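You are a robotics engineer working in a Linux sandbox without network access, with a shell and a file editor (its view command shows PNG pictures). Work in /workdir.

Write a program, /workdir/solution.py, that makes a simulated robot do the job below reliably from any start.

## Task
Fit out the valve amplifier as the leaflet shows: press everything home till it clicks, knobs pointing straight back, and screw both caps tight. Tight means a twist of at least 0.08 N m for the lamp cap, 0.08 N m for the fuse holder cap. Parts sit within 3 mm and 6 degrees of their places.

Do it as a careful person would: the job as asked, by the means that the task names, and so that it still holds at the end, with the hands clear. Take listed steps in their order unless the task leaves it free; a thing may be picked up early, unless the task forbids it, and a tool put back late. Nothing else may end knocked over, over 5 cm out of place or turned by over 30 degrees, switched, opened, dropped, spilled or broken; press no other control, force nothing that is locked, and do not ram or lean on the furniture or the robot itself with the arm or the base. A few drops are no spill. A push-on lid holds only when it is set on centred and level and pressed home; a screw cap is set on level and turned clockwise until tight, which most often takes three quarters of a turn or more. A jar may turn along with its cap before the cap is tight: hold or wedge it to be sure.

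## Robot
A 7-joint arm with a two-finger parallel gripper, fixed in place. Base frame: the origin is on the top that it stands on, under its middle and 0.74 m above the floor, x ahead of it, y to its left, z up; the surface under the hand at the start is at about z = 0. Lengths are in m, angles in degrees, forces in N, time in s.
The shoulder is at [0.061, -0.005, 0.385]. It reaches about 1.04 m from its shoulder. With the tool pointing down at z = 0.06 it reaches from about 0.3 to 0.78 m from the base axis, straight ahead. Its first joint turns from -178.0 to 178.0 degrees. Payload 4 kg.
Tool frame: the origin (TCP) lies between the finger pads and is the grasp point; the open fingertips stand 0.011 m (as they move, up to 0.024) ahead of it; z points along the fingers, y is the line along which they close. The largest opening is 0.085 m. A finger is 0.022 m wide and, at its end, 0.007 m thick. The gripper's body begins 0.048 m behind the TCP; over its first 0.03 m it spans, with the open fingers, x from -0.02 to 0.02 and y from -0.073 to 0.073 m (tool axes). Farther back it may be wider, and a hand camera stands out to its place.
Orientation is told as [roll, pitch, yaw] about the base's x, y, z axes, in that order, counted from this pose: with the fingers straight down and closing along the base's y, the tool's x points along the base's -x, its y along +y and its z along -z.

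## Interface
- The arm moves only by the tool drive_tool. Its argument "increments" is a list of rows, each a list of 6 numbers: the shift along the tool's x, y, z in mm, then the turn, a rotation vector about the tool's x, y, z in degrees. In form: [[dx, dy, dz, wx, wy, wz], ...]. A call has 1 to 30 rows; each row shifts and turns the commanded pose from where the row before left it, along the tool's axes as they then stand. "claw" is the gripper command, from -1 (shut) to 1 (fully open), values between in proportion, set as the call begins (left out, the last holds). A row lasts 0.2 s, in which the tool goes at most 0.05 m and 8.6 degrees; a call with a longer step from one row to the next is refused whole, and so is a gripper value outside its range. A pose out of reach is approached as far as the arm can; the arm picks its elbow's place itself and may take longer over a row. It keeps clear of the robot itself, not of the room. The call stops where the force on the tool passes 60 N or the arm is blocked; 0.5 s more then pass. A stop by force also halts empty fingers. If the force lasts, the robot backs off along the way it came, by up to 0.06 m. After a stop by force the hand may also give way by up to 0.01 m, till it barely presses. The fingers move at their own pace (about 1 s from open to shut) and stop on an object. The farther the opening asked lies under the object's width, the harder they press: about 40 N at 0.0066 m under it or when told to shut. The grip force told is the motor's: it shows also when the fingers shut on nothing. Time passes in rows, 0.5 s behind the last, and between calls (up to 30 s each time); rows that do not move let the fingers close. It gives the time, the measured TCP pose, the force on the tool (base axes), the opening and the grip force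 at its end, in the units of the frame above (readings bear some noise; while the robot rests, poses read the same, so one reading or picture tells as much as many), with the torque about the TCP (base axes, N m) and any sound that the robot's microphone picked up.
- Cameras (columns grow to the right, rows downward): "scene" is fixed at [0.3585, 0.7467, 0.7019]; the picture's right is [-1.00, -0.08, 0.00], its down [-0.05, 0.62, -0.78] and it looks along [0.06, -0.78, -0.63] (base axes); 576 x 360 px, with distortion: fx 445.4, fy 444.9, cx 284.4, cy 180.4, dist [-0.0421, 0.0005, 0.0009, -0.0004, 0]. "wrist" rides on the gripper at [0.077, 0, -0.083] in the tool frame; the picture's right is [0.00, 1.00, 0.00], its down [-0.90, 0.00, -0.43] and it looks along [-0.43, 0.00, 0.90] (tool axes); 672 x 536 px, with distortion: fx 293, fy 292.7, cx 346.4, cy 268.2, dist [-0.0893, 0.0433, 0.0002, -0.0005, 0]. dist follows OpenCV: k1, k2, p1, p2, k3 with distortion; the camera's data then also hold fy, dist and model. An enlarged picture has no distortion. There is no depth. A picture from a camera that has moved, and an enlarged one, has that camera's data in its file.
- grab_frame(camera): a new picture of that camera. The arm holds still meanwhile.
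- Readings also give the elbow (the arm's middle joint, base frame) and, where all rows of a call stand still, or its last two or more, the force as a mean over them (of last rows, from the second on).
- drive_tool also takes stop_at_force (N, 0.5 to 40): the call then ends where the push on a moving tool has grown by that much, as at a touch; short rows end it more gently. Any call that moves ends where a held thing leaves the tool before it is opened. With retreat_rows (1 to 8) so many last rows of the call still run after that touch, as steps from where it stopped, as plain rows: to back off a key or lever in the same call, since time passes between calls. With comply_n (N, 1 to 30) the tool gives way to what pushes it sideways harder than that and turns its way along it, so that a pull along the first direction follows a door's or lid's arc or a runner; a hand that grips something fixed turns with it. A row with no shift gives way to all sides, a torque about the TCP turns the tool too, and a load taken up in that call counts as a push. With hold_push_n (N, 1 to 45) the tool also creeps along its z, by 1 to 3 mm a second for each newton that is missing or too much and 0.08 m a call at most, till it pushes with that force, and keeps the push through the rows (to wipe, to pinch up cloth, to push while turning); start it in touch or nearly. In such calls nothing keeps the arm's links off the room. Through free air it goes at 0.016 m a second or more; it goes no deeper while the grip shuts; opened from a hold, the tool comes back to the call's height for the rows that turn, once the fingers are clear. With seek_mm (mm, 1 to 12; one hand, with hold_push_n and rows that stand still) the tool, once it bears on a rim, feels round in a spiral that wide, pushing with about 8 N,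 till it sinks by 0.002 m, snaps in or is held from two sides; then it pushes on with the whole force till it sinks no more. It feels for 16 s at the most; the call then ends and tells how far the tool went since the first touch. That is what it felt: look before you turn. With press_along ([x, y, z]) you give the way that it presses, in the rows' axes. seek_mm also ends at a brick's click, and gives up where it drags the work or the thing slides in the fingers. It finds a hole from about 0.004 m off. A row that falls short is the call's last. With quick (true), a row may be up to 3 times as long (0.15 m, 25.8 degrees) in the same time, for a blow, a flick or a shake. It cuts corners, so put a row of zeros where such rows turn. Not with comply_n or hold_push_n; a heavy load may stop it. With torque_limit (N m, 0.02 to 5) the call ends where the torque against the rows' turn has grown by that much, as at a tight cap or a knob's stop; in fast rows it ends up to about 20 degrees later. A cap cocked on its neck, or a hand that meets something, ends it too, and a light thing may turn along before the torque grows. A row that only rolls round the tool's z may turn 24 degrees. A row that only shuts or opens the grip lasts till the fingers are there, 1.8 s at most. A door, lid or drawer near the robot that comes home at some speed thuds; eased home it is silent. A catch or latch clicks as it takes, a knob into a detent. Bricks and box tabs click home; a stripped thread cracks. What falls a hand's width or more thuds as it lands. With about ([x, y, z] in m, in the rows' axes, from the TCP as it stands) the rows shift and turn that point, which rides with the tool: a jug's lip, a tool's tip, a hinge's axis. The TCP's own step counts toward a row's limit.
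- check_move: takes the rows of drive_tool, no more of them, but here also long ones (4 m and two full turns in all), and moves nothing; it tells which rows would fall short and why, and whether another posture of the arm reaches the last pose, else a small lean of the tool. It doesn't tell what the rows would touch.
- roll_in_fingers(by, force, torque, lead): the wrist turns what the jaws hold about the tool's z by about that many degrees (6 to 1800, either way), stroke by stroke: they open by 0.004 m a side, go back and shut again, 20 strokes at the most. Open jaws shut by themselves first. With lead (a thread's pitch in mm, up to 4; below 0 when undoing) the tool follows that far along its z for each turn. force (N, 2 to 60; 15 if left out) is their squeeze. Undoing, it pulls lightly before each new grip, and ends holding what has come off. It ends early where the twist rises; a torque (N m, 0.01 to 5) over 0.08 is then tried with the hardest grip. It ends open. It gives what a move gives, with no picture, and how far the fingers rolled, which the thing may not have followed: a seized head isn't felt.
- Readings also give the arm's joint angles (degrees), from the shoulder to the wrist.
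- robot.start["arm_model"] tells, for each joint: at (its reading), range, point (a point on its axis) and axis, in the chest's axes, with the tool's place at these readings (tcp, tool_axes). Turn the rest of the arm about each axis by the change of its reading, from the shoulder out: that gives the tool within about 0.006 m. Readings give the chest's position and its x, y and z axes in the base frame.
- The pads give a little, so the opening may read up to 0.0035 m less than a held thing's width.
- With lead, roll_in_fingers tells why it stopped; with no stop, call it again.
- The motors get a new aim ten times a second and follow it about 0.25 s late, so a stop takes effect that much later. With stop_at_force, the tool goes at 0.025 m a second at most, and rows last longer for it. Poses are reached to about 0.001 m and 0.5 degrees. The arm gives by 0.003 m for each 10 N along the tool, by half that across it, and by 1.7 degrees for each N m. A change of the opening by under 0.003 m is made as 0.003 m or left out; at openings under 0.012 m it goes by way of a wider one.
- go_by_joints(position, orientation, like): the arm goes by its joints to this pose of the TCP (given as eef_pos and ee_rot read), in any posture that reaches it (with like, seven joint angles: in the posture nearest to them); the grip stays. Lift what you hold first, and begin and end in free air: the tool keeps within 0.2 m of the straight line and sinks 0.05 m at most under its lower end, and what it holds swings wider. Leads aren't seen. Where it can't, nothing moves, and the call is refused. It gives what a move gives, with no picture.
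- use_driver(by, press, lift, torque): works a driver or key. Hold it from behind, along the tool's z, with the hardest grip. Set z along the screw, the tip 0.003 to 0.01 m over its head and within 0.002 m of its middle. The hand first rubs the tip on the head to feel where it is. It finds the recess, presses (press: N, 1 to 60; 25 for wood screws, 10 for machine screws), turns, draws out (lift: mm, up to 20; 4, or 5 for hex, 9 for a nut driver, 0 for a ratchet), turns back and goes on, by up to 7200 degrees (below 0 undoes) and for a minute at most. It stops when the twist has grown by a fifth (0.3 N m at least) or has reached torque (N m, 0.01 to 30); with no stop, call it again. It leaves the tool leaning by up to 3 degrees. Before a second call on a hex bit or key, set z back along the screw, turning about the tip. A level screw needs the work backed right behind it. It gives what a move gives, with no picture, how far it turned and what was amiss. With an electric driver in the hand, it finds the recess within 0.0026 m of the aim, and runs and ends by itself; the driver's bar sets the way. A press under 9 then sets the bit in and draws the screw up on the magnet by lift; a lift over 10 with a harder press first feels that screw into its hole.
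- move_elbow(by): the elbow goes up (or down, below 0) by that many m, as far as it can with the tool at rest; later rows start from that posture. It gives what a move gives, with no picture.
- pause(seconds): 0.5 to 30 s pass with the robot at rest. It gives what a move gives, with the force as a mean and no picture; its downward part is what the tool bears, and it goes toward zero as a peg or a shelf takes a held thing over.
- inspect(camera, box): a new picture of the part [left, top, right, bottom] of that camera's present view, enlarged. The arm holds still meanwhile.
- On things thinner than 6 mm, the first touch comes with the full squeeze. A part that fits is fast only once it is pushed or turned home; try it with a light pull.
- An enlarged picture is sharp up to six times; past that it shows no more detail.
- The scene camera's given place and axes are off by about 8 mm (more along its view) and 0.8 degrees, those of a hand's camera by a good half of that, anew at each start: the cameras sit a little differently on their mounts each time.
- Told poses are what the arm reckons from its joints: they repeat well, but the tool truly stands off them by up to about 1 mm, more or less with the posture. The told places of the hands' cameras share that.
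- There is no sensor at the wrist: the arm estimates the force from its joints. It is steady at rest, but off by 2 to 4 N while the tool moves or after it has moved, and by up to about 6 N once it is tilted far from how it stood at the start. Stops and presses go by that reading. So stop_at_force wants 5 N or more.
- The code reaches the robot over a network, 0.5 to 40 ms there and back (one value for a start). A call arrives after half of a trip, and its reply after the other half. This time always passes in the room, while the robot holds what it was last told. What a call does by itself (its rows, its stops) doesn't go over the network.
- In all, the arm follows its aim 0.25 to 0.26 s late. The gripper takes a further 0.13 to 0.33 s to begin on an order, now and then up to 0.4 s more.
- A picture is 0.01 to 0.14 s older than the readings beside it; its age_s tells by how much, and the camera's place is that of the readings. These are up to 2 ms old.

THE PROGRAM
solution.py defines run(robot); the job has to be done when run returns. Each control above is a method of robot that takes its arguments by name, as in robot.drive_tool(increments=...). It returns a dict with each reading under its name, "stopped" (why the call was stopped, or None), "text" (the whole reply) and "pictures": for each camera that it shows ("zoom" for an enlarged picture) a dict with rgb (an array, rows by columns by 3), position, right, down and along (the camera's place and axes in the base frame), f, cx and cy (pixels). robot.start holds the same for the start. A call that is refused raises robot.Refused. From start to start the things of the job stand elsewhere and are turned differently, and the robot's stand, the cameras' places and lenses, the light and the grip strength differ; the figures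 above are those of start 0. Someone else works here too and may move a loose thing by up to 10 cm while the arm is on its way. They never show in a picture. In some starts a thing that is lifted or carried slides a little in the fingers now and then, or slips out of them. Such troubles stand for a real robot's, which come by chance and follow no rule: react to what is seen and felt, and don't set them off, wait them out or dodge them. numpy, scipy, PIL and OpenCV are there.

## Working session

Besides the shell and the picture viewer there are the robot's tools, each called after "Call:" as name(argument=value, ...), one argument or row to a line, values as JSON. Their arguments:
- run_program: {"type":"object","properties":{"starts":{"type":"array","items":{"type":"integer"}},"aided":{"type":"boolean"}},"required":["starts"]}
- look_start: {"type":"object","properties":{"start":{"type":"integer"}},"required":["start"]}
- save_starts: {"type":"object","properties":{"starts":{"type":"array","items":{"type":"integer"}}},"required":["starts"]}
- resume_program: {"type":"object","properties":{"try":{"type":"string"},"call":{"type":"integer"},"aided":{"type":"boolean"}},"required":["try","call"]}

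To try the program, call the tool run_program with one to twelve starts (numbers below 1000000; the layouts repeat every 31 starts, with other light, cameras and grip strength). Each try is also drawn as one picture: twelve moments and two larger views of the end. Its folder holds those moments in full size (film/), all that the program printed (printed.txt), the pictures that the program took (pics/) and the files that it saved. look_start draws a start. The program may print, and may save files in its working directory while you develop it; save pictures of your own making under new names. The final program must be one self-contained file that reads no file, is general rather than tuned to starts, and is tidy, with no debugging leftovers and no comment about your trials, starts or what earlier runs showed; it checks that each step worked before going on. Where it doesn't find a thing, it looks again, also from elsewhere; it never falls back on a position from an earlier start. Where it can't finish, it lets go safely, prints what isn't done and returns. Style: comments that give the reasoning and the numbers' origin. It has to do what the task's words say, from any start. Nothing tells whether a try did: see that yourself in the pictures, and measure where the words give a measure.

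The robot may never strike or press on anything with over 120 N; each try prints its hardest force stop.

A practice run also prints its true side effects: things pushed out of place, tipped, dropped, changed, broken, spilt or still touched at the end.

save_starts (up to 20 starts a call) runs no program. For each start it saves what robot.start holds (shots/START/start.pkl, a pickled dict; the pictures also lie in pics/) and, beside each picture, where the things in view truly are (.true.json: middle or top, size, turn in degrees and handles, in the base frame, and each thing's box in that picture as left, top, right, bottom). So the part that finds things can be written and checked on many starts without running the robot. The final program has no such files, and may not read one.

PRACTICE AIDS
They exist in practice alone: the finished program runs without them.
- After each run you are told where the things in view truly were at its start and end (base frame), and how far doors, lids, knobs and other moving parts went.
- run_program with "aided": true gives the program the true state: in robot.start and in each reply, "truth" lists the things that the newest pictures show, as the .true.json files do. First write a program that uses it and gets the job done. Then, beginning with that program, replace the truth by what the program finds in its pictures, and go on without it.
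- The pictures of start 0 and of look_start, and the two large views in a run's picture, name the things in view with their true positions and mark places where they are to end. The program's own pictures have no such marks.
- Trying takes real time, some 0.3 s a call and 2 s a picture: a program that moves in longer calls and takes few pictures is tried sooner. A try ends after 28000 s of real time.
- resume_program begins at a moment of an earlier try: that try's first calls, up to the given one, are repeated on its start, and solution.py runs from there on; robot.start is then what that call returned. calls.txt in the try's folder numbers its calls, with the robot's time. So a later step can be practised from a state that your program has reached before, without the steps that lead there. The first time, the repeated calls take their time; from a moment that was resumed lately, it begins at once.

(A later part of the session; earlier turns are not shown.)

```bash
cd /workdir; cat src/30_things.py src/35_parts.py
```

```text
# --------------------------------------------------------------------------------------
# Solids, for tests of clearance and of sight
# --------------------------------------------------------------------------------------

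def outside(*gaps):
    """Signed distance from the gaps to a solid's faces along its own axes."""
    return (np.sqrt(sum(np.maximum(gap, 0) ** 2 for gap in gaps))
            + np.minimum(functools.reduce(np.maximum, gaps), 0))


def coordinates(pose, points):
    """The x, y and z of points in a pose's axes, as three arrays."""
    local = pose.rot.T @ points.reshape(-1, 3).T - (pose.pos @ pose.rot)[:, None]
    return local.reshape((3,) + points.shape[:-1])


class Box:
    def __init__(self, frame, low, high):
        """`low` and `high` are opposite corners in the frame's axes, in mm."""
        low, high = np.array(low) * MM, np.array(high) * MM
        self.pose, self.half = frame @ Pose((low + high) / 2), (high - low) / 2
        self.top = self.pose.pos[2] + self.half[2]

    def distance(self, points):
        return outside(*(np.abs(c) - half for c, half in zip(coordinates(self.pose, points), self.half)))

    def corners(self):
        return self.pose.place(np.stack(grid(*[(-1, 1)] * 3), -1) * self.half)


class Rod:
    def __init__(self, frame, x, y, radius, low, high):
        """A cylinder along the frame's z, in mm."""
        self.pose = frame @ Pose(np.array([x, y, (low + high) / 2]) * MM)
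        self.half = np.array([radius, (high - low) / 2]) * MM

    def distance(self, points):
        x, y, z = coordinates(self.pose, points)
        return outside(np.sqrt(x * x + y * y) - self.half[0], np.abs(z) - self.half[1])

    def corners(self):
        around, end = grid(range(0, 360, 30), (-1, 1))
        return self.pose.place(self.half[0] * heading(around) + np.outer(end, UP) * self.half[1])


class Turned:
    def __init__(self, frame, radii, heights):
        """A shape turned about the frame's z, in mm. Its distances are rough but right in sign."""
        self.pose, self.radii, self.heights = frame, radii * MM, heights * MM

    def distance(self, points):
        (x, y, z), half = coordinates(self.pose, points), self.heights[-1] / 2
        return outside(np.hypot(x, y) - np.interp(z, self.heights, self.radii), np.abs(z - half) - half)


def distance_to(solids, points):
    return functools.reduce(np.minimum, (solid.distance(points) for solid in solids),
                            np.full(points.shape[:-1], np.inf))


def clearance(solids, poses, groups, enough=15 * MM, hopeless=-np.inf):
    """The least gap between the solids and groups of balls that ride with each of the poses.
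    Gaps above `enough` or below `hopeless` are not worked out exactly."""
    gaps = np.full(len(poses), enough)
    if not len(poses):
        return gaps
    middles = groups[..., :3].mean(1)
    spans = (norm(groups[..., :3] - middles[:, None]) + groups[..., 3]).max(1)
    middles, centre = poses.place(middles), poses.pos.mean(0)
    low, high = middles.min(0), middles.max(0)  # of each group over all poses
    for solid in sorted(solids, key=lambda solid: solid.distance(centre)):
        near = np.flatnonzero(solid.distance((low + high) / 2) - norm(high - low) / 2 - spans < enough)
        open_poses = np.flatnonzero(gaps > hopeless)
        if len(near) and len(open_poses):
            rough = solid.distance(middles[open_poses[:, None], near])
            gaps[open_poses] = np.minimum(gaps[open_poses], (rough + spans[near]).min(1))
            pose, group = np.nonzero(rough - spans[near] < gaps[open_poses, None])
            pose, group = open_poses[pose], near[group]
            exact = solid.distance(poses[pose].place(groups[group, :, :3])) - groups[group, :, 3]
            np.minimum.at(gaps, pose, exact.min(1))
    return gaps


def in_sight(solids, points, eye):
    """Whether no solid stands between the points and the eye. Low things hide only what is close."""
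    steps = np.array([2.5, 4, 6, 9, 13, 18, 24, 31, 40, 50, 62, 76]) * MM
    way = points[:, None] + unit(eye - points)[:, None] * steps[:, None]
    middle = way.reshape(-1, 3).mean(0)
    span = norm(way - middle).max()
    return distance_to([s for s in solids if s.distance(middle) < span], way).min(1) > -0.3 * MM


# --------------------------------------------------------------------------------------
# The things of the job. All sizes are in mm, measured in pictures from several sides.
# --------------------------------------------------------------------------------------

def ring(x, y, z, radius, spacing):
    """Points and tangents of a level circle, given in mm."""
    out = heading(np.linspace(0, 360, max(12, int(2 * np.pi * radius / spacing)), endpoint=False))
    return (np.array([x, y, z]) + radius * out) * MM, np.cross(UP, out)


def rectangle(x, y, z, length, width, spacing):
    """Points and tangents of a level rectangle about (x, y), given in mm."""
    points, tangents = [], []
    for along, across, run, off in ((X, Y, length, width), (Y, X, width, length)):
        steps = np.linspace(2 - run / 2, run / 2 - 2, max(2, int(run / spacing)))[:, None]
        for side in (-1, 1):
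            points.append(np.array([x, y, z]) + steps * along + side * off / 2 * across)
            tangents.append(np.tile(along, (len(steps), 1)))
    return np.vstack(points) * MM, np.vstack(tangents)


def joined(edges):
    return tuple(np.vstack(column) for column in zip(*edges))


@dataclass(eq=False)
class Fixture:
    """Something that stands on the bench and holds parts. Its frame lies on the bench top."""
    name: str
    hue: str      # of its main face
    top: float    # height of its main face
    size: tuple   # length and width
    edges: tuple  # points and tangents of the edges that pictures show
    boxes: list = field(default_factory=list)  # (low corner, high corner)
    rods: list = field(default_factory=list)   # (x, y, radius, bottom, top)

    def slabs(self, pose):
        x, y = np.array(self.size) / 2
        return [Box(pose, *box) for box in [((-x, -y, 0), (x, y, self.top))] + self.boxes]

    def solids(self, pose):
        return self.slabs(pose) + [Rod(pose, *rod) for rod in self.rods]

    def face(self, pose):
        """Points all over the main face."""
        x, y = grid(*[np.arange(8 - side / 2, side / 2 - 7, 6) for side in self.size])
        return pose.place(np.c_[x, y, 0 * x + self.top] * MM)


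# The chassis: x runs from the GAIN end to the FUSE end, y to the back (the transformers' side).
SHAFTS = [(-155 + 44 * i, -68) for i in range(6)]
PREAMP_SOCKETS = [(-150, -2), (-95, -2), (-40, -2)]
BIG_SOCKETS = [(25, -2), (87, -2), (150, -2)]
LAMP_HOLDER, FUSE_HOLDER = (115, -68), (162, -68)
CHASSIS = Fixture(
    "chassis", "plate", 52, (380, 200),
    joined([rectangle(0, 0, 52, 372, 192, 5)]
           + [ring(*at, *zr, 3) for at in PREAMP_SOCKETS for zr in ((52, 16.4), (70, 11.8))]
           + [ring(*at, *zr, 3) for at in BIG_SOCKETS for zr in ((52, 20), (64.4, 16), (62.8, 10.4))]
           + [ring(*at, 63.6, 3, 2) for at in SHAFTS]
           + [ring(*LAMP_HOLDER, *zr, 3) for zr in ((58, 11), (66, 8), (64.8, 5.2))]
           + [ring(*FUSE_HOLDER, *zr, 3) for zr in ((52, 10.5), (68, 10.5), (76, 7))]
           + [ring(-60, 68, 101.6, 16.4, 3)]
           + [ring(x, y, 52.5, 3, 2) for x in (-180, 180) for y in (-90, 90)]),
    boxes=[((-18, 47, 52), (48, 94, 108)), ((85, 44, 52), (165, 96, 114))],
    rods=([(*at, 12.3, 52, 70) for at in PREAMP_SOCKETS] + [(*at, 16, 52, 64.5) for at in BIG_SOCKETS]
          + [(*at, 3, 52, 65) for at in SHAFTS] + [(-60, 68, 16.5, 52, 102)]
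          + [(*LAMP_HOLDER, 11, 52, 58), (*LAMP_HOLDER, 8, 52, 66),
             (*FUSE_HOLDER, 10.5, 52, 68), (*FUSE_HOLDER, 7, 52, 76)]))

# The felt tray, with a drilled block for the fuse and the bulb at its front.
FUSE_HOLE, BULB_HOLE = (30, -72), (70, -72)
TRAY = Fixture("tray", "felt", 8, (196, 186),
               joined([rectangle(0, 0, 8, 192, 182, 4), rectangle(50, -72, 18, 76, 28, 3)]),
               boxes=[((12, -86, 8), (88, -58, 18))])

# The wooden rack for the valves, with the small holes at its front.
SMALL_HOLES = [(x, -32) for x in (-60, 0, 60)]
LARGE_HOLES = [(x, 30) for x in (-60, 0, 60)]
RACK = Fixture("rack", "rack", 20, (176, 124), rectangle(0, 0, 20, 176, 124, 3))

# The leaflet stands behind the chassis and leans back. Its frame is at the middle of its foot.
LEAFLET_FACE, LEAFLET_HALF, LEAFLET_HEIGHT = Pose(rot=about(X, -28.4)), 210, 301


def leaflet_solid(pose, margin):
    return Box(pose @ LEAFLET_FACE, (-LEAFLET_HALF - margin, -margin, 0),
               (LEAFLET_HALF + margin, 60 + margin, LEAFLET_HEIGHT + margin / 4))


def contour(profile, spacing):
    """Points along a turned shape's profile, with their normals: radius, height, outward, upward."""
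    corners, points = np.array(profile, float), []
    for a, b in zip(corners, corners[1:]):
        count = int(np.ceil(norm(b - a) / spacing))
        points += [(*(a + (b - a) * (k + 0.5) / count), *(unit(b - a)[::-1] * [1, -1])) for k in range(count)]
    return np.array(points)


def creases(profile, spacing):
    """Points and tangents of a profile's blunt corners, and the normals of the faces on either side."""
    corners, rings = np.array(profile, float), [np.zeros((4, 0, 3))]
    for a, b, c in zip(corners, corners[1:], corners[2:]):
        if 0.5 < unit(b - a) @ unit(c - b) < 0.99:
            points, tangents = ring(0, 0, b[1], b[0], spacing)
            rings.append([points, tangents, *(rise * np.cross(tangents, UP) - run * UP
                                              for run, rise in (unit(b - a), unit(c - b)))])
    return np.concatenate(rings, 1)


@dataclass(eq=False)
class Kind:
    """A kind of part. All are turned shapes; a part's frame has its origin at the foot (the end
    that goes in) and z toward the top. A knob's x is its pointer."""
    name: str
    profile: list  # (radius, height) from the foot to the top
    rims: list     # (radius, height) of the circles that show as edges
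    bands: list    # (tint, from height, to height)
    hole: tuple = None  # the rim that alone tells the ends apart, where the other end is plain black
    core: list = ()     # the profile of what is opaque, if the rest is glass
    firm: float = np.inf  # the radius beyond which it gives way to the fingers and to the bench

    def __post_init__(self):
        self.radii, self.heights = np.array(self.profile, float).T
        self.length, self.radius = self.heights[-1], self.radii.max()
        self.spacing = self.radius / 5
        self.rim_edges = joined([ring(0, 0, z, r, self.spacing) for r, z in self.rims])
        outlines = [profile for profile in (self.profile, self.core) if profile]
        flanks = np.vstack([contour(profile, self.spacing) for profile in outlines])
        self.flanks = np.unique(flanks[(flanks[:, 2] > 0.3) & (flanks[:, 0] > 0)], axis=0)
        self.creases = np.concatenate([creases(profile, self.spacing) for profile in outlines], 1)
        skin = []  # points and normals all over the surface, and the band that each is in
        for r, z, outward, upward in contour([(0, 0), *self.profile, (0, self.length)], self.spacing):
            points = ring(0, 0, z, r, self.spacing)[0]
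            band = next((k for k, (_, low, high) in enumerate(self.bands) if low <= z <= high), -1)
            skin.append((points, unit(points * [1, 1, 0]) * outward + UP * upward,
                         np.full((len(points), 1), band)))
        self.skin = joined(skin)
        levels = np.unique(np.r_[self.heights, np.arange(0, self.length, 7)])
        self.hull = np.vstack([ring(0, 0, z, self.radius_at(z - 1e-6, z + 1e-6), 7)[0] for z in levels])
        self.balls = clustered(np.c_[self.hull, np.zeros(len(self.hull))])

    def radius_at(self, *heights):
        return np.max([np.interp(z, self.heights, self.radii, 0, 0) for z in heights], 0)

    def firm_radius_at(self, heights):
        return np.minimum(self.radius_at(heights), self.firm)

    def solids(self, pose):
        """Cylinders that enclose the part, one from each step of the profile to the next."""
        steps = [0, *self.heights[1:][np.diff(self.heights) == 0], self.length]
        return [Rod(pose, 0, 0, self.radius_at(*np.linspace(low + 0.1, high - 0.1, 9)), low, high)
                for low, high in zip(steps, steps[1:])]

    def shape(self, pose=Pose()):
        return Turned(pose, self.radii, self.heights)

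    def opaque(self, pose):
        return Turned(pose, *np.array(self.core or self.profile, float).T)

    def edges(self, eye):
        """Points and tangents of the rims, and of the outline as an eye there sees it."""
        points, tangents, below, above = self.creases
        on_outline = dot(below, eye - points) * dot(above, eye - points) < 0
        r, z, outward, upward = self.flanks.T
        facing = (r - upward / outward * (eye[2] / MM - z)) / max(norm(eye[:2]) / MM, 1e-3)
        r, z, outward, upward, facing = (a[np.abs(facing) < 0.9, None]
                                         for a in (r, z, outward, upward, facing))
        sides = [heading(bearing(eye) + way * np.degrees(np.arccos(facing[:, 0]))) for way in (1, -1)]
        return joined([self.rim_edges, (points[on_outline], tangents[on_outline])]
                      + [((r * side + z * UP) * MM, outward * UP - upward * side) for side in sides])


def large_valve(name, top, tint):
    """These differ only in length and in the tint of the base. In the glass are a dark anode between
    two mica discs, and a silvered dome."""
    base = [(9.8, 0), (9.8, 11), (16, 11), (16, 32)]
    return Kind(name, base + [(14.2, 32), (14.2, top - 9), (10, top - 3), (2, top)],
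                [(16, 11.5), (16, 31.5), (12.6, 38.3), (12.6, top - 17.8)],
                [(tint, 11, 32), (GREY, 36, top)],
                core=base + [(0, 32), (0, 38), (7.2, 38), (7.2, top - 18), (0, top - 18), (0, top - 13.3),
                             (13.1, top - 13.3), (13.1, top - 9.3), (9.3, top - 3.8), (1, top - 1)])


KNOB = Kind("knob", [(12.2, 0), (12.2, 2.5), (10.3, 2.5), (10.1, 18)],
            [(12.2, 1.2), (10, 18)], [(BLACK, 0, 18)], firm=10.3)
FUSE = Kind("fuse", [(3.15, 0), (3.15, 32)],
            [(3.15, 0), (3.15, 6), (3.15, 26), (3.15, 32)], [(GREY, 0, 32)])
BULB = Kind("bulb",
            [(3.45, 0), (4.55, 1.2), (4.55, 14.7), (5.25, 17), (5.25, 23.1), (3.9, 26.2), (1.1, 27.6)],
            [(3.45, 0), (4.55, 1.2), (4.55, 14.7)], [(BRASS, 1.2, 14.2), (GREY, 15.2, 27.6)])
FUSE_CAP = Kind("fuse cap", [(10.4, 0), (10.4, 20.4)],
                [(10.4, 0), (7.3, 0), (10.2, 20.4)], [(BLACK, 0, 20.4)], hole=(7.3, 0))
LAMP_CAP = Kind("lamp cap", [(11.3, 0), (11.3, 22), (10.2, 22), (10, 24.5), (7.2, 28), (2, 30)],
                [(11.3, 0), (8.3, 0), (10.8, 22)], [(GREY, 0, 21), (RED, 22.5, 30)])
PREAMP = Kind("preamp valve", [(6.4, 0), (6.4, 7), (10.3, 7), (10.3, 47), (7.3, 52.3), (1.5, 55)],
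              [(9.1, 14.2), (9.1, 36.5), (9.4, 41)], [(GREY, 12, 55)],
              core=[(0, 12), (8.5, 12), (8.5, 14), (5.2, 14), (5.2, 36), (0, 36), (0, 41), (9.4, 41),
                    (9.4, 46.3), (6.9, 51.6), (1, 54)])
SHIELD = Kind("shield", [(14.4, 0), (14.4, 62)],
              [(14.4, 0), (14.4, 62), (6, 62)], [(GREY, 0, 62)], hole=(6, 62))
POWER, RECTIFIER = large_valve("power valve", 81, BLACK), large_valve("rectifier", 91, RUST)


@dataclass(eq=False)
class Seat:
    """A place for a part on a fixture. The heights are those of the part's foot."""
    kind: Kind
    fixture: Fixture
    at: tuple
    mouth: float  # where it begins to go in or on
    snug: float   # where it stops going by itself
    home: float   # where it ends up


# The job, in the leaflet's order. The heights were felt out with the parts in the hand.
SEATS = ([Seat(KNOB, CHASSIS, at, 65, 56.3, 55) for at in SHAFTS]
         + [Seat(FUSE, CHASSIS, FUSE_HOLDER, 76, 52, 52), Seat(BULB, CHASSIS, LAMP_HOLDER, 66, 53.3, 52),
            Seat(FUSE_CAP, CHASSIS, FUSE_HOLDER, 84, 71, 68.7),
            Seat(LAMP_CAP, CHASSIS, LAMP_HOLDER, 78, 61.1, 58.8)]
         + [Seat(PREAMP, CHASSIS, at, 70, 59, 53) for at in PREAMP_SOCKETS]
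         + [Seat(SHIELD, CHASSIS, at, 108, 62, 52.3) for at in PREAMP_SOCKETS]
         + [Seat(kind, CHASSIS, at, 64.4, 61.9, 53.3)
            for kind, at in zip((POWER, POWER, RECTIFIER), BIG_SOCKETS)])
CAPS, SLIM = (FUSE_CAP, LAMP_CAP), (FUSE, BULB)

# Where the parts are kept, unless they have toppled.
STORES = ([Seat(KNOB, TRAY, at, 8, 8, 8)
           for at in ((-68, 18), (-6, 18), (56, 18), (-56, -25), (6, -25), (68, -25))]
          + [Seat(FUSE, TRAY, FUSE_HOLE, 18, 8, 8), Seat(BULB, TRAY, BULB_HOLE, 18, 8, 8),
             Seat(FUSE_CAP, TRAY, (-22, -70), 8, 8, 8), Seat(LAMP_CAP, TRAY, (-70, -70), 8, 8, 8)]
          + [Seat(SHIELD, TRAY, (x, 68), 8, 8, 8) for x in (-65, 0, 65)]
          + [Seat(PREAMP, RACK, at, 20, 13, 13) for at in SMALL_HOLES]
          + [Seat(kind, RACK, at, 20, 9, 9) for kind, at in zip((POWER, POWER, RECTIFIER), LARGE_HOLES)])


@dataclass(eq=False)
class Part:
    kind: Kind
    pose: Pose
    seat: Seat = None      # on the chassis, once it has been put there
    clicked: bool = False
    turned: float = 0.0    # how far a cap has been screwed on

    @property
    def middle(self):
        return self.pose.place([0, 0, self.kind.length / 2 * MM])

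    @property
    def top(self):
        return self.pose.place([0, 0, self.kind.length * MM])

    @property
    def lying(self):
        return abs(self.pose.axis[2]) < 0.7

    @property
    def upright(self):
        return self.pose.axis[2] >= 0.7
```

```bash
cd /workdir; cat src/40_vision.py src/50_arm.py src/55_bench.py
```

```text
# --------------------------------------------------------------------------------------
# Finding and fitting edges
# --------------------------------------------------------------------------------------

def edge_normals(picture, points, tangents, pose=None):
    """Pixel places of edge points, and the unit normals of the edges there."""
    px = picture.project(points, pose)
    along = unit(picture.project(points + 0.1 * MM * tangents, pose) - px)
    return px, along[..., ::-1] * [1, -1]


def edge_strength(picture, px, normals):
    """How steeply the picture changes across the normals, less what it changes along the edges."""
    xx, xy, yy = np.moveaxis(sample(picture.tensor, px), -1, 0)
    nx, ny = np.moveaxis(normals, -1, 0)
    across = xx * nx * nx + 2 * xy * nx * ny + yy * ny * ny
    return np.sqrt(np.maximum(0, 3 * across - 2 * (xx + yy)))


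class EdgeScan:
    """The edges that a picture shows within `reach` (mm) of a model's, along their normals."""

    def __init__(self, picture, state, x, edges, spread, reach):
        pose, camera = state(x, picture)
        points, tangents = edges(picture, pose)
        px, normals = edge_normals(picture, pose.place(points), tangents @ pose.rot.T, camera)
        seen = picture.shows(px)
        self.count = seen.sum()
        if self.count < 4:
            return
        points, px, normals = points[seen], px[seen], normals[seen]
        self.per_mm = MM / np.median(picture.pixel_size(pose.place(points)))
        self.reach = max(reach * self.per_mm, 1.5)
        offsets = np.arange(-np.ceil(self.reach + 1), np.ceil(self.reach + 1) + 0.1, 0.5)
        strength = edge_strength(picture, px[:, None] + offsets[:, None] * normals[:, None],
                                 normals[:, None])
        before, here, after = strength[:, :-2], strength[:, 1:-1], strength[:, 2:]
        self.peaks = np.where((here > before) & (here >= after), here, 0)
        self.offsets = offsets[1:-1] + np.clip(
            0.25 * (after - before) / np.maximum(2 * here - before - after, 1e-9), -0.5, 0.5)
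        self.weights = self.peaks ** 2 / (self.peaks ** 2 + (3 * picture.grain) ** 2)
        # Pixels that each point moves along its normal when a parameter changes by its spread.
        nudged = [state(x + step, picture) for step in np.diag(spread * 1e-3)]
        self.slopes = 1e3 * np.transpose([dot(picture.project(p.place(points), c) - px, normals)
                                          for p, c in nudged])

    def nearest(self):
        """For each point, the offset (pixels) of the best edge near it, and its weight (0 to 1)."""
        best = (np.sqrt(self.peaks) * np.exp(-(self.offsets / self.reach) ** 2)).argmax(1)
        return self.offsets[np.arange(self.count), best], self.weights[np.arange(self.count), best]

    def agreement(self, steps, within):
        """For each step of the parameters, the weight of the points that land near an edge;
        `within` is a share of the reach."""
        width = max(within * self.reach, 0.8) * 2
        columns = np.arange(self.weights.shape[1])
        near = np.minimum(self.weights[::2] @ np.exp(-((columns - columns[:, None]) / width) ** 2), 1)
        index = np.clip(2 * self.slopes[::2] @ steps.T + columns.mean() + 0.5, 0, columns[-1])
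        return np.take_along_axis(near, index.astype(int), 1).sum(0)


def best_step(scans, size):
    """The step (in spreads) that lays most points on edges, by random trials that close in on the
    best ones. Unlike least squares it is not caught by streaks and flutes near the true edges."""
    random, steps = np.random.default_rng(0), np.zeros((1, size))
    for scatter, within in ((1, 0.14), (0.35, 0.09), (0.15, 0.06), (0.07, 0.045)):
        steps = np.resize(steps, (1500, size)) + scatter * random.normal(size=(1500, size))
        score = sum(scan.agreement(steps, within) for scan in scans)
        steps = steps[np.argsort(-score * np.exp(-0.01 * dot(steps, steps)))[:30]]
    return steps[0]


def fit_edges(pictures, state, edges, spread, reaches, search=False):
    """Fits a model's edges to pictures, by weighted least squares with ever smaller reach.

    state(x, picture) gives the model's pose and the camera's for parameters x, which start at
    0 and are expected to stay within `spread`. edges(picture, pose) gives the points and
    tangents in sight, in the model's frame. `reaches` are the distances in mm that an edge may
    be off, round by round; with `search` the first round tries the whole spread.
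    Returns x and the share of points that lie on an edge.
    """
    spread = np.asarray(spread, float)
    x, support = np.zeros(len(spread)), 0.0
    for number, reach in enumerate(reaches):
        scans = [EdgeScan(picture, state, x, edges, spread, reach) for picture in pictures]
        scans = [scan for scan in scans if scan.count >= 4]
        if not scans:
            return x, 0.0
        if search and number == 0:
            x = spread * best_step(scans, len(x))
            continue
        rows, gaps, weights, hits = [], [], [], []
        for scan in scans:
            offsets, weight = scan.nearest()
            # Neighbouring points share their errors, so each counts as good to 2/3 of the reach.
            rows.append(scan.slopes / (scan.reach / 1.5))
            gaps.append(offsets / (scan.reach / 1.5))
            weights.append(weight)
            hits.append(weight * (np.abs(offsets) < max(0.4 * scan.per_mm, 1.0)))
        rows, gaps, weights = np.vstack(rows), np.concatenate(gaps), np.concatenate(weights)
        step = np.zeros(len(x))
        for _ in range(4):
            trusted = rows.T * (weights / (1 + (2 * (gaps - rows @ step)) ** 2))
            step = np.linalg.solve(trusted @ rows + np.eye(len(x)), trusted @ gaps - x / spread)
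        x, support = x + step * spread, float(np.concatenate(hits).mean())
    return x, support


class Plan:
    """A level grid over part of the bench, onto which pictures are laid as if seen from above."""

    def __init__(self, middle, half, cell):
        self.middle, self.cell, self.low = middle, cell, middle[:2] - half
        self.count = int(round(2 * half / cell))
        steps = np.arange(self.count) * cell
        self.xy = self.low + np.stack(np.meshgrid(steps, steps), -1)

    def index(self, points):
        """Column and row (as fractions) of points."""
        return (np.asarray(points)[..., :2] - self.low) / self.cell

    def lay(self, picture, z):
        """The picture's tones on the level plane at this height, and where it shows that plane."""
        px = picture.project(np.dstack([self.xy, np.full(self.xy.shape[:2], z)]))
        blur = 0.4 * self.cell / max(picture.pixel_size(np.r_[self.xy.mean((0, 1)), z]), 1e-5)
        tone = cv2.GaussianBlur(picture.tone(), (0, 0), np.clip(blur, 0.1, 3))
        return sample(tone, px), picture.shows(px)

    def edge_field(self, pictures, z):
        """Mean edge direction of the pictures on a plane, as a vector of twice the angle (so an
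        edge's sign does not count). Its length nears 1 for any clear edge, whatever the contrast."""
        total, views = 0, 0
        for picture in pictures:
            tone, seen = self.lay(picture, z)
            seen = cv2.erode(seen.astype(np.uint8), np.ones((5, 5)))
            dx, dy = (cv2.Sobel(tone, -1, *order, scale=1 / 8) for order in ((1, 0), (0, 1)))
            xx, xy, yy = dot(dx, dx), dot(dx, dy), dot(dy, dy)
            total = total + np.dstack([xx - yy, 2 * xy]) * (seen / (xx + yy + 0.25 ** 2))[..., None]
            views = views + seen
        return (total / np.maximum(views, min(len(pictures), 1.5))[..., None]).astype(np.float32)

    def match(self, field, edges, yaws):
        """For each cell, the best agreement (up to 1) of a flat pattern of edges, and its yaw."""
        points, tangents = edges
        half = int(norm(points[:, :2]).max() / self.cell) + 2
        best, best_yaw = np.full(field.shape[:2], -1, np.float32), np.zeros(field.shape[:2])
        for yaw in yaws:
            column, row = np.round((points @ about(UP, yaw).T)[:, :2] / self.cell).astype(int).T + half
            doubled = heading(2 * (bearing(tangents) + yaw + 90)) / len(points)
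            score = 0
            for channel in range(2):
                kernel = np.zeros((2 * half + 1,) * 2, np.float32)
                np.add.at(kernel, (row, column), doubled[:, channel])
                score = score + cv2.filter2D(field[..., channel], -1, kernel,
                                             borderType=cv2.BORDER_CONSTANT)
            best_yaw[score > best] = yaw
            best = np.maximum(best, score)
        return best, best_yaw

    def peaks(self, score, apart, most):
        """Rows and columns of the highest cells that are at least `apart` from higher ones."""
        size = 2 * int(apart / self.cell) + 1
        rows, columns = np.nonzero((score == cv2.dilate(score, np.ones((size, size)))) & (score > 0))
        order = np.argsort(-score[rows, columns])[:most]
        return list(zip(rows[order], columns[order]))


def moved_level(pose, x):
    """A pose shifted by x[:3] (mm) and turned about the upright by x[3]."""
    return Pose(pose.pos + x[:3] * MM, about(UP, x[3]) @ pose.rot)


def fixture_edges(fixture, others=()):
    """The `edges` function of fit_edges for a fixture; what is in sight is worked out once."""
    in_view = {}

    def edges(picture, pose):
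        if picture not in in_view:
            in_view[picture] = in_sight(fixture.solids(pose) + list(others),
                                        pose.place(fixture.edges[0]), picture.pose.pos)
        return tuple(column[in_view[picture]] for column in fixture.edges)
    return edges


def fit_fixture(pictures, fixture, pose, others=(), shift=2.0):
    """A fixture's pose after fitting its edges, and the share of them that was found.
    Its place is known to about `shift` (mm) beforehand. The height may give a little in the fit,
    lest a camera that is low over the fixture take its own error in height for a shift."""
    x, support = fit_edges(pictures, lambda x, picture: (moved_level(pose, x), picture.pose),
                           fixture_edges(fixture, others), [shift, shift, 0.5, shift / 2.5],
                           (3 * shift, shift / 2 + 0.5, 1, 0.6), search=True)
    return moved_level(pose, x * [1, 1, 0, 1]), support


def face_share(pictures, fixture, pose):
    """How much of a fixture's face has its own hue."""
    like = np.vstack([p.calibration.likeness(p.colours(fixture.face(pose))) for p in pictures])
    return like[:, list(HUES).index(fixture.hue)].sum() / max(len(like), 100)


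def search_fixture(pictures, fixture, plan, bench, others=()):
    """The best-fitting pose of a fixture anywhere on the plan, and its support."""
    field = plan.edge_field(pictures, bench + fixture.top * MM)
    field = cv2.GaussianBlur(field, (0, 0), 0.8)
    low = np.abs(fixture.edges[0][:, 2] / MM - fixture.top) < 14
    score, yaws = plan.match(field, tuple(column[low] for column in fixture.edges), np.arange(0, 360, 2))
    poses = [level_pose(*plan.xy[cell], bench, yaws[cell]) for cell in plan.peaks(score, 0.02, 6)]
    # The chassis is the first thing sought, before colours can be judged.
    poses = [pose for pose in poses if fixture is CHASSIS or face_share(pictures, fixture, pose) > 0.4]
    fits = [fit_fixture(pictures, fixture, pose @ flip, others, 3)
            for pose in poses[:2] for flip in (Pose(), HALF_TURN)]
    return max(fits, key=lambda fit: fit[1], default=(None, 0))


def search_leaflet(pictures, row):
    """The leaflet's pose behind the chassis, or None: where pictures show paper just inside the
    lower part of its outline and the bench just outside."""
    def outline(inset):
        foot = [(x, 0, inset) for x in np.linspace(-0.9, 0.9, 12) * LEAFLET_HALF]
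        sides = [(way * (LEAFLET_HALF - inset), 0, z) for z in range(20, 121, 20) for way in (1, -1)]
        return np.array(foot + sides) * MM

    pose = row @ Pose([0, 0.19, 0])
    for step, count in ((12.0, 13), (3.0, 4)):
        steps = np.arange(-count, count + 1) * step
        x, y, yaw = grid(steps * MM, steps * MM, steps / 4)
        poses, score = pose @ level_pose(x, y, 0, yaw), 0
        inner, outer = ((poses @ LEAFLET_FACE).place(outline(inset)) for inset in (step + 1, -step - 1))
        for picture in pictures:
            tints = picture.tints * (picture.open[..., None] > 0)
            inside, beside = (sample(tints, picture.project(points)) / 255 for points in (inner, outer))
            score = np.maximum(score, (inside[..., GREY] - inside[..., BLACK]) * beside[..., WOOD])
        pose, support = poses[score.mean(1).argmax()], score.mean(1).max()
    return pose if support > 0.4 else None


def calibrate(pictures, chassis, others):
    """The camera's true place on its mount, and the chassis's pose, from pictures of the chassis
    taken with the tool turned and leaning different ways. Also gives the edges' support."""
    def state(x, picture):
        return moved_level(chassis, x), picture.told @ Pose(x[4:7] * MM, turn(x[7:10]))

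    # The chassis's shift and turn; the camera's shift and turn, with the told size of its error.
    spread = np.array([7, 7, 0.1, 1, 4, 4, 4, 0.4, 0.4, 0.4])
    edges, fits = fixture_edges(CHASSIS, others), []
    for along in range(-20, 21, 5):  # the error is largest along the camera's view
        x = along * np.eye(10)[6]
        for share, reaches in ((1, (26, 6)), (0.6, (15, 4)), (0.3, (8, 3)), (1, (3, 2, 1, 0.7, 0.5, 0.5))):
            step, support = fit_edges(pictures, lambda step, picture: state(x + step, picture), edges,
                                      share * spread, reaches, search=reaches[0] > 3)
            x = x + step
        fits.append((support, x))
    support, x = max(fits, key=lambda fit: fit[0])
    return Pose(x[4:7] * MM, turn(x[7:10])), moved_level(chassis, x), support


# --------------------------------------------------------------------------------------
# Driving the arm
# --------------------------------------------------------------------------------------

FULLY_OPEN = 0.085
STILL = [0.0] * 6


class Arm:
    """The robot's controls in terms of poses. All poses are in the frame that the wrist camera's
    told places are in; the tool's readings stand off that by a small constant, which is added."""

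    def __init__(self, robot):
        self.robot, self.reading = robot, robot.start
        self.lens = robot.start["pictures"]["wrist"]
        self.offset = np.zeros(3)
        self.calibration = Calibration(self.tool.inverse() @ told_pose(self.lens))
        self.clicks = 0

    @property
    def tool(self):
        rot = Rotation.from_euler("xyz", self.reading["ee_rot"], degrees=True).as_matrix()
        return Pose(self.reading["eef_pos"] + self.offset, rot @ POINTING_DOWN)

    @property
    def joints(self):
        return np.array(self.reading["joint angles"], float)

    @property
    def width(self):
        return float(self.reading["width"])

    @property
    def camera(self):
        return self.tool @ self.calibration.mount @ self.calibration.mount_error

    def align(self, tools, cameras):
        """Tells the readings' offset from the camera's mount, which alone turns with the tool.
        It takes the told poses of both, with the tool turned and leaning different ways."""
        rows = np.vstack([np.c_[np.eye(3), rot] for rot in tools.rot])
        fit = np.linalg.lstsq(rows, (cameras.pos - tools.pos).ravel(), rcond=None)[0]
        axes = Rotation.from_matrix((tools.inverse() @ cameras).rot).mean().as_matrix()
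        self.offset, self.calibration.mount = self.offset + fit[:3], Pose(fit[3:], axes)

    def is_at(self, pose):
        """Whether a free move has got there, but for what the next one makes up."""
        return norm(self.tool.pos - pose.pos) < 8 * MM and norm(rotvec_of(self.tool.rot.T @ pose.rot)) < 4

    def ask(self, control, **arguments):
        reply = getattr(self.robot, control)(**arguments)
        self.clicks += any(sound in str(reply.get("heard")) for sound in ("snap", "click"))
        return reply

    def call(self, control, **arguments):
        self.reading = self.ask(control, **arguments)
        if "left the tool" in (self.reading["stopped"] or ""):
            raise Dropped("the part slipped out of the fingers", self.tool.pos)
        return self.reading

    def follow(self, poses, rest=0, **options):
        """Drives through the poses, one row each. Returns why it was stopped, or None.
        Rows count from the measured pose, so whatever the last move left over is made up."""
        steps = [a.inverse() @ b for a, b in zip([self.tool, *poses], poses)]
        rows = [[*map(float, step.pos / MM), *map(float, rotvec_of(step.rot))] for step in steps]
        rows += [STILL] * rest
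        for first in range(0, len(rows), 30):
            stopped = self.call("drive_tool", increments=rows[first:first + 30], **options)["stopped"]
            if stopped:
                return stopped
        return None

    def glide(self, goal, step=0.03, **options):
        """Drives straight to a pose in rows of at most `step`."""
        return self.follow(list(straight_way(self.tool, goal, step)), **options)

    def settle(self, goal, within=0.35 * MM):
        """The joints stick and slip by up to 1 mm, so steer out what a move left over."""
        for _ in range(4):
            if norm((goal.pos - self.tool.pos) * [1, 1, 0.5]) < within:
                break
            self.follow([self.tool.toward(goal, 0.8)], rest=1)

    def set_posture(self, goal, q):
        """Goes to a pose by the joints, which unlike rows also sets the elbow and the wrist.
        Tells whether the arm found a way."""
        angles = Rotation.from_matrix(goal.rot @ POINTING_DOWN).as_euler("xyz", degrees=True)
        try:
            return not self.call("go_by_joints", position=(goal.pos - self.offset).tolist(),
                                 orientation=angles.tolist(), like=q.tolist())["stopped"]
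        except self.robot.Refused:
            return False

    def open_to(self, width):
        self.follow([], rest=1, claw=float(np.clip(2 * width / FULLY_OPEN - 1, -1, 1)))

    def push_down(self, force, poses=(), rest=0, **options):
        """Bears straight down with this force, at rest or while following the poses."""
        along = (-UP @ self.tool.rot).tolist()
        return self.follow(poses, rest, hold_push_n=force, press_along=along, **options)

    def picture(self):
        data = self.ask("grab_frame", camera="wrist")["pictures"]["wrist"]
        return Picture(data, self.calibration, self.width)

    def close_up(self, point, radius, margin=3 * MM):
        """An enlarged picture of the ball about a point."""
        lens, rim = self.lens, self.camera.local(point) + radius * np.array([X, Y, -X, -Y])
        xy = rim[:, :2] / np.maximum(rim[:, 2:], 1e-3)
        r2, (k1, k2) = np.minimum(dot(xy, xy), 2)[:, None], lens["dist"][:2]
        px = lens["f"] * xy * (1 + k1 * r2 + k2 * r2 ** 2) + [lens["cx"], lens["cy"]]
        size = np.array(lens["rgb"].shape[1::-1])
        # Past six times an enlarged picture shows no more detail.
        half = size / 2 * np.clip((np.ptp(px, axis=0) / size).max(), 1 / 6, 0.9)
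        middle = np.clip((px.min(0) + px.max(0)) / 2, half, size - half)
        box = np.round(np.r_[middle - half, middle + half]).astype(int).tolist()
        data = self.ask("inspect", camera="wrist", box=box)["pictures"]["zoom"]
        return Picture(data, self.calibration, self.width, margin)


# --------------------------------------------------------------------------------------
# What is known of the bench
# --------------------------------------------------------------------------------------

# The robot's own foot plate, its column, and the post on the plate.
ROBOT_STAND = [Box(Pose(), (-90, -133, 0), (123, 215, 103)), Rod(Pose(), 60, 0, 62, 0, 460),
               Rod(Pose(), -30, 170, 45, 0, 900)]
SQUARE = 0.03


class Bench:
    def __init__(self):
        self.level = 0.0  # height of the bench top
        self.poses = {}   # of the fixtures found so far
        self.leaflet = None  # its pose, once found
        self.parts = []   # all known parts, but for one in the hand
        self.clutter = []  # solids for whatever else lies about
        self.bare = set()  # the squares of a grid of side SQUARE where the bare bench top was seen

    def row(self):
        """The chassis's frame, turned about if need be so that y points away from the robot."""
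        chassis = self.poses[CHASSIS]
        facing = chassis.local(SHOULDER)[1] < 0
        return chassis if facing else chassis @ HALF_TURN

    def leaflet_room(self):
        """The space in which the leaflet may stand, for all that is known so far."""
        if self.leaflet:
            return leaflet_solid(self.leaflet, 8)
        if CHASSIS in self.poses:
            return Box(self.row() @ Pose([0, 0.11, 0]) @ LEAFLET_FACE, (-370, 0, 0), (370, 150, 320))
        return self.all_below(280)

    def part_solids(self, *without):
        return [solid for part in self.parts if part not in without for solid in part.kind.solids(part.pose)]

    def things(self, *without):
        """The solids of the fixtures and of the parts."""
        return ([solid for fixture, pose in self.poses.items() for solid in fixture.solids(pose)]
                + self.part_solids(*without))

    def solids(self, *without):
        return [self.all_below(0), self.leaflet_room()] + ROBOT_STAND + self.things(*without)

    def slabs(self):
        """The solids whose level tops things can rest on."""
        boxes = [box for fixture, pose in self.poses.items() for box in fixture.slabs(pose)]
        return [self.all_below(0)] + boxes

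    def all_below(self, height):
        return Box(Pose([0, 0, self.level]), (-2000, -2000, -500), (2000, 2000, height))

    def ground(self, points):
        """The height of the face that something would rest on at these places."""
        height = np.full(np.shape(points)[:-1], self.level)
        for box in self.slabs():
            over = (np.abs(box.pose.local(points)) <= box.half)[..., :2].all(-1)
            height = np.where(over, np.maximum(height, box.top), height)
        return height

    def lay_down(self, kind, middle, yaw):
        """The pose in which a part comes to rest on its side, its top toward `yaw`: of all slopes,
        the one that brings its middle lowest. That also covers one that hangs over an edge."""
        heights = np.arange(0.01, kind.length, 0.5)
        along, slopes = (heights - kind.length / 2) * MM, np.arange(-25, 25.1, 0.5)
        line, radii = middle + np.outer(along, heading(yaw)), kind.firm_radius_at(heights) * MM
        below = self.ground(line)
        needed = below + radii
        for share in (-0.7, -0.35, 0.35, 0.7):  # its flank may rest on a low step, though not on a wall
            step = self.ground(line + np.outer(share * radii, heading(yaw + 90)))
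            on_step = np.maximum(needed, step + radii * np.sqrt(1 - share ** 2))
            needed = np.where(step < below + radii, on_step, needed)
        lift = (needed - np.outer(np.tan(np.radians(slopes)), along)).max(1) + 2e-6 * np.abs(slopes)
        rot = about(UP, yaw) @ about(Y, 90 - slopes[lift.argmin()])
        return Pose([*middle[:2], lift.min()], rot) @ Pose([0, 0, -kind.length / 2 * MM])

    def place(self, seat, height):
        """The pose of a part in a seat, its foot at this height (mm) and its x to the back."""
        return self.poses[seat.fixture] @ level_pose(*np.array([*seat.at, height]) * MM, 90.0)

    def loose(self, kind):
        return [part for part in self.parts if part.kind is kind and not part.seat]

    def occupant(self, seat):
        return next((part for part in self.parts if part.seat is seat), None)

    def vacant(self, seat):
        point = self.place(seat, seat.mouth + 3).pos
        return all(part.kind.shape(part.pose).distance(point) > seat.kind.radius * MM for part in self.parts)

    def move(self, fixture, pose):
        """Notes a fixture's newly measured pose. What is on it has gone along with it."""
        if fixture in self.poses:
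            old = self.poses[fixture]
            for part in self.parts:
                if (np.abs(old.local(part.middle)[:2]) < np.array(fixture.size) / 2 * MM).all():
                    part.pose = pose @ old.inverse() @ part.pose
        self.poses[fixture] = pose
```

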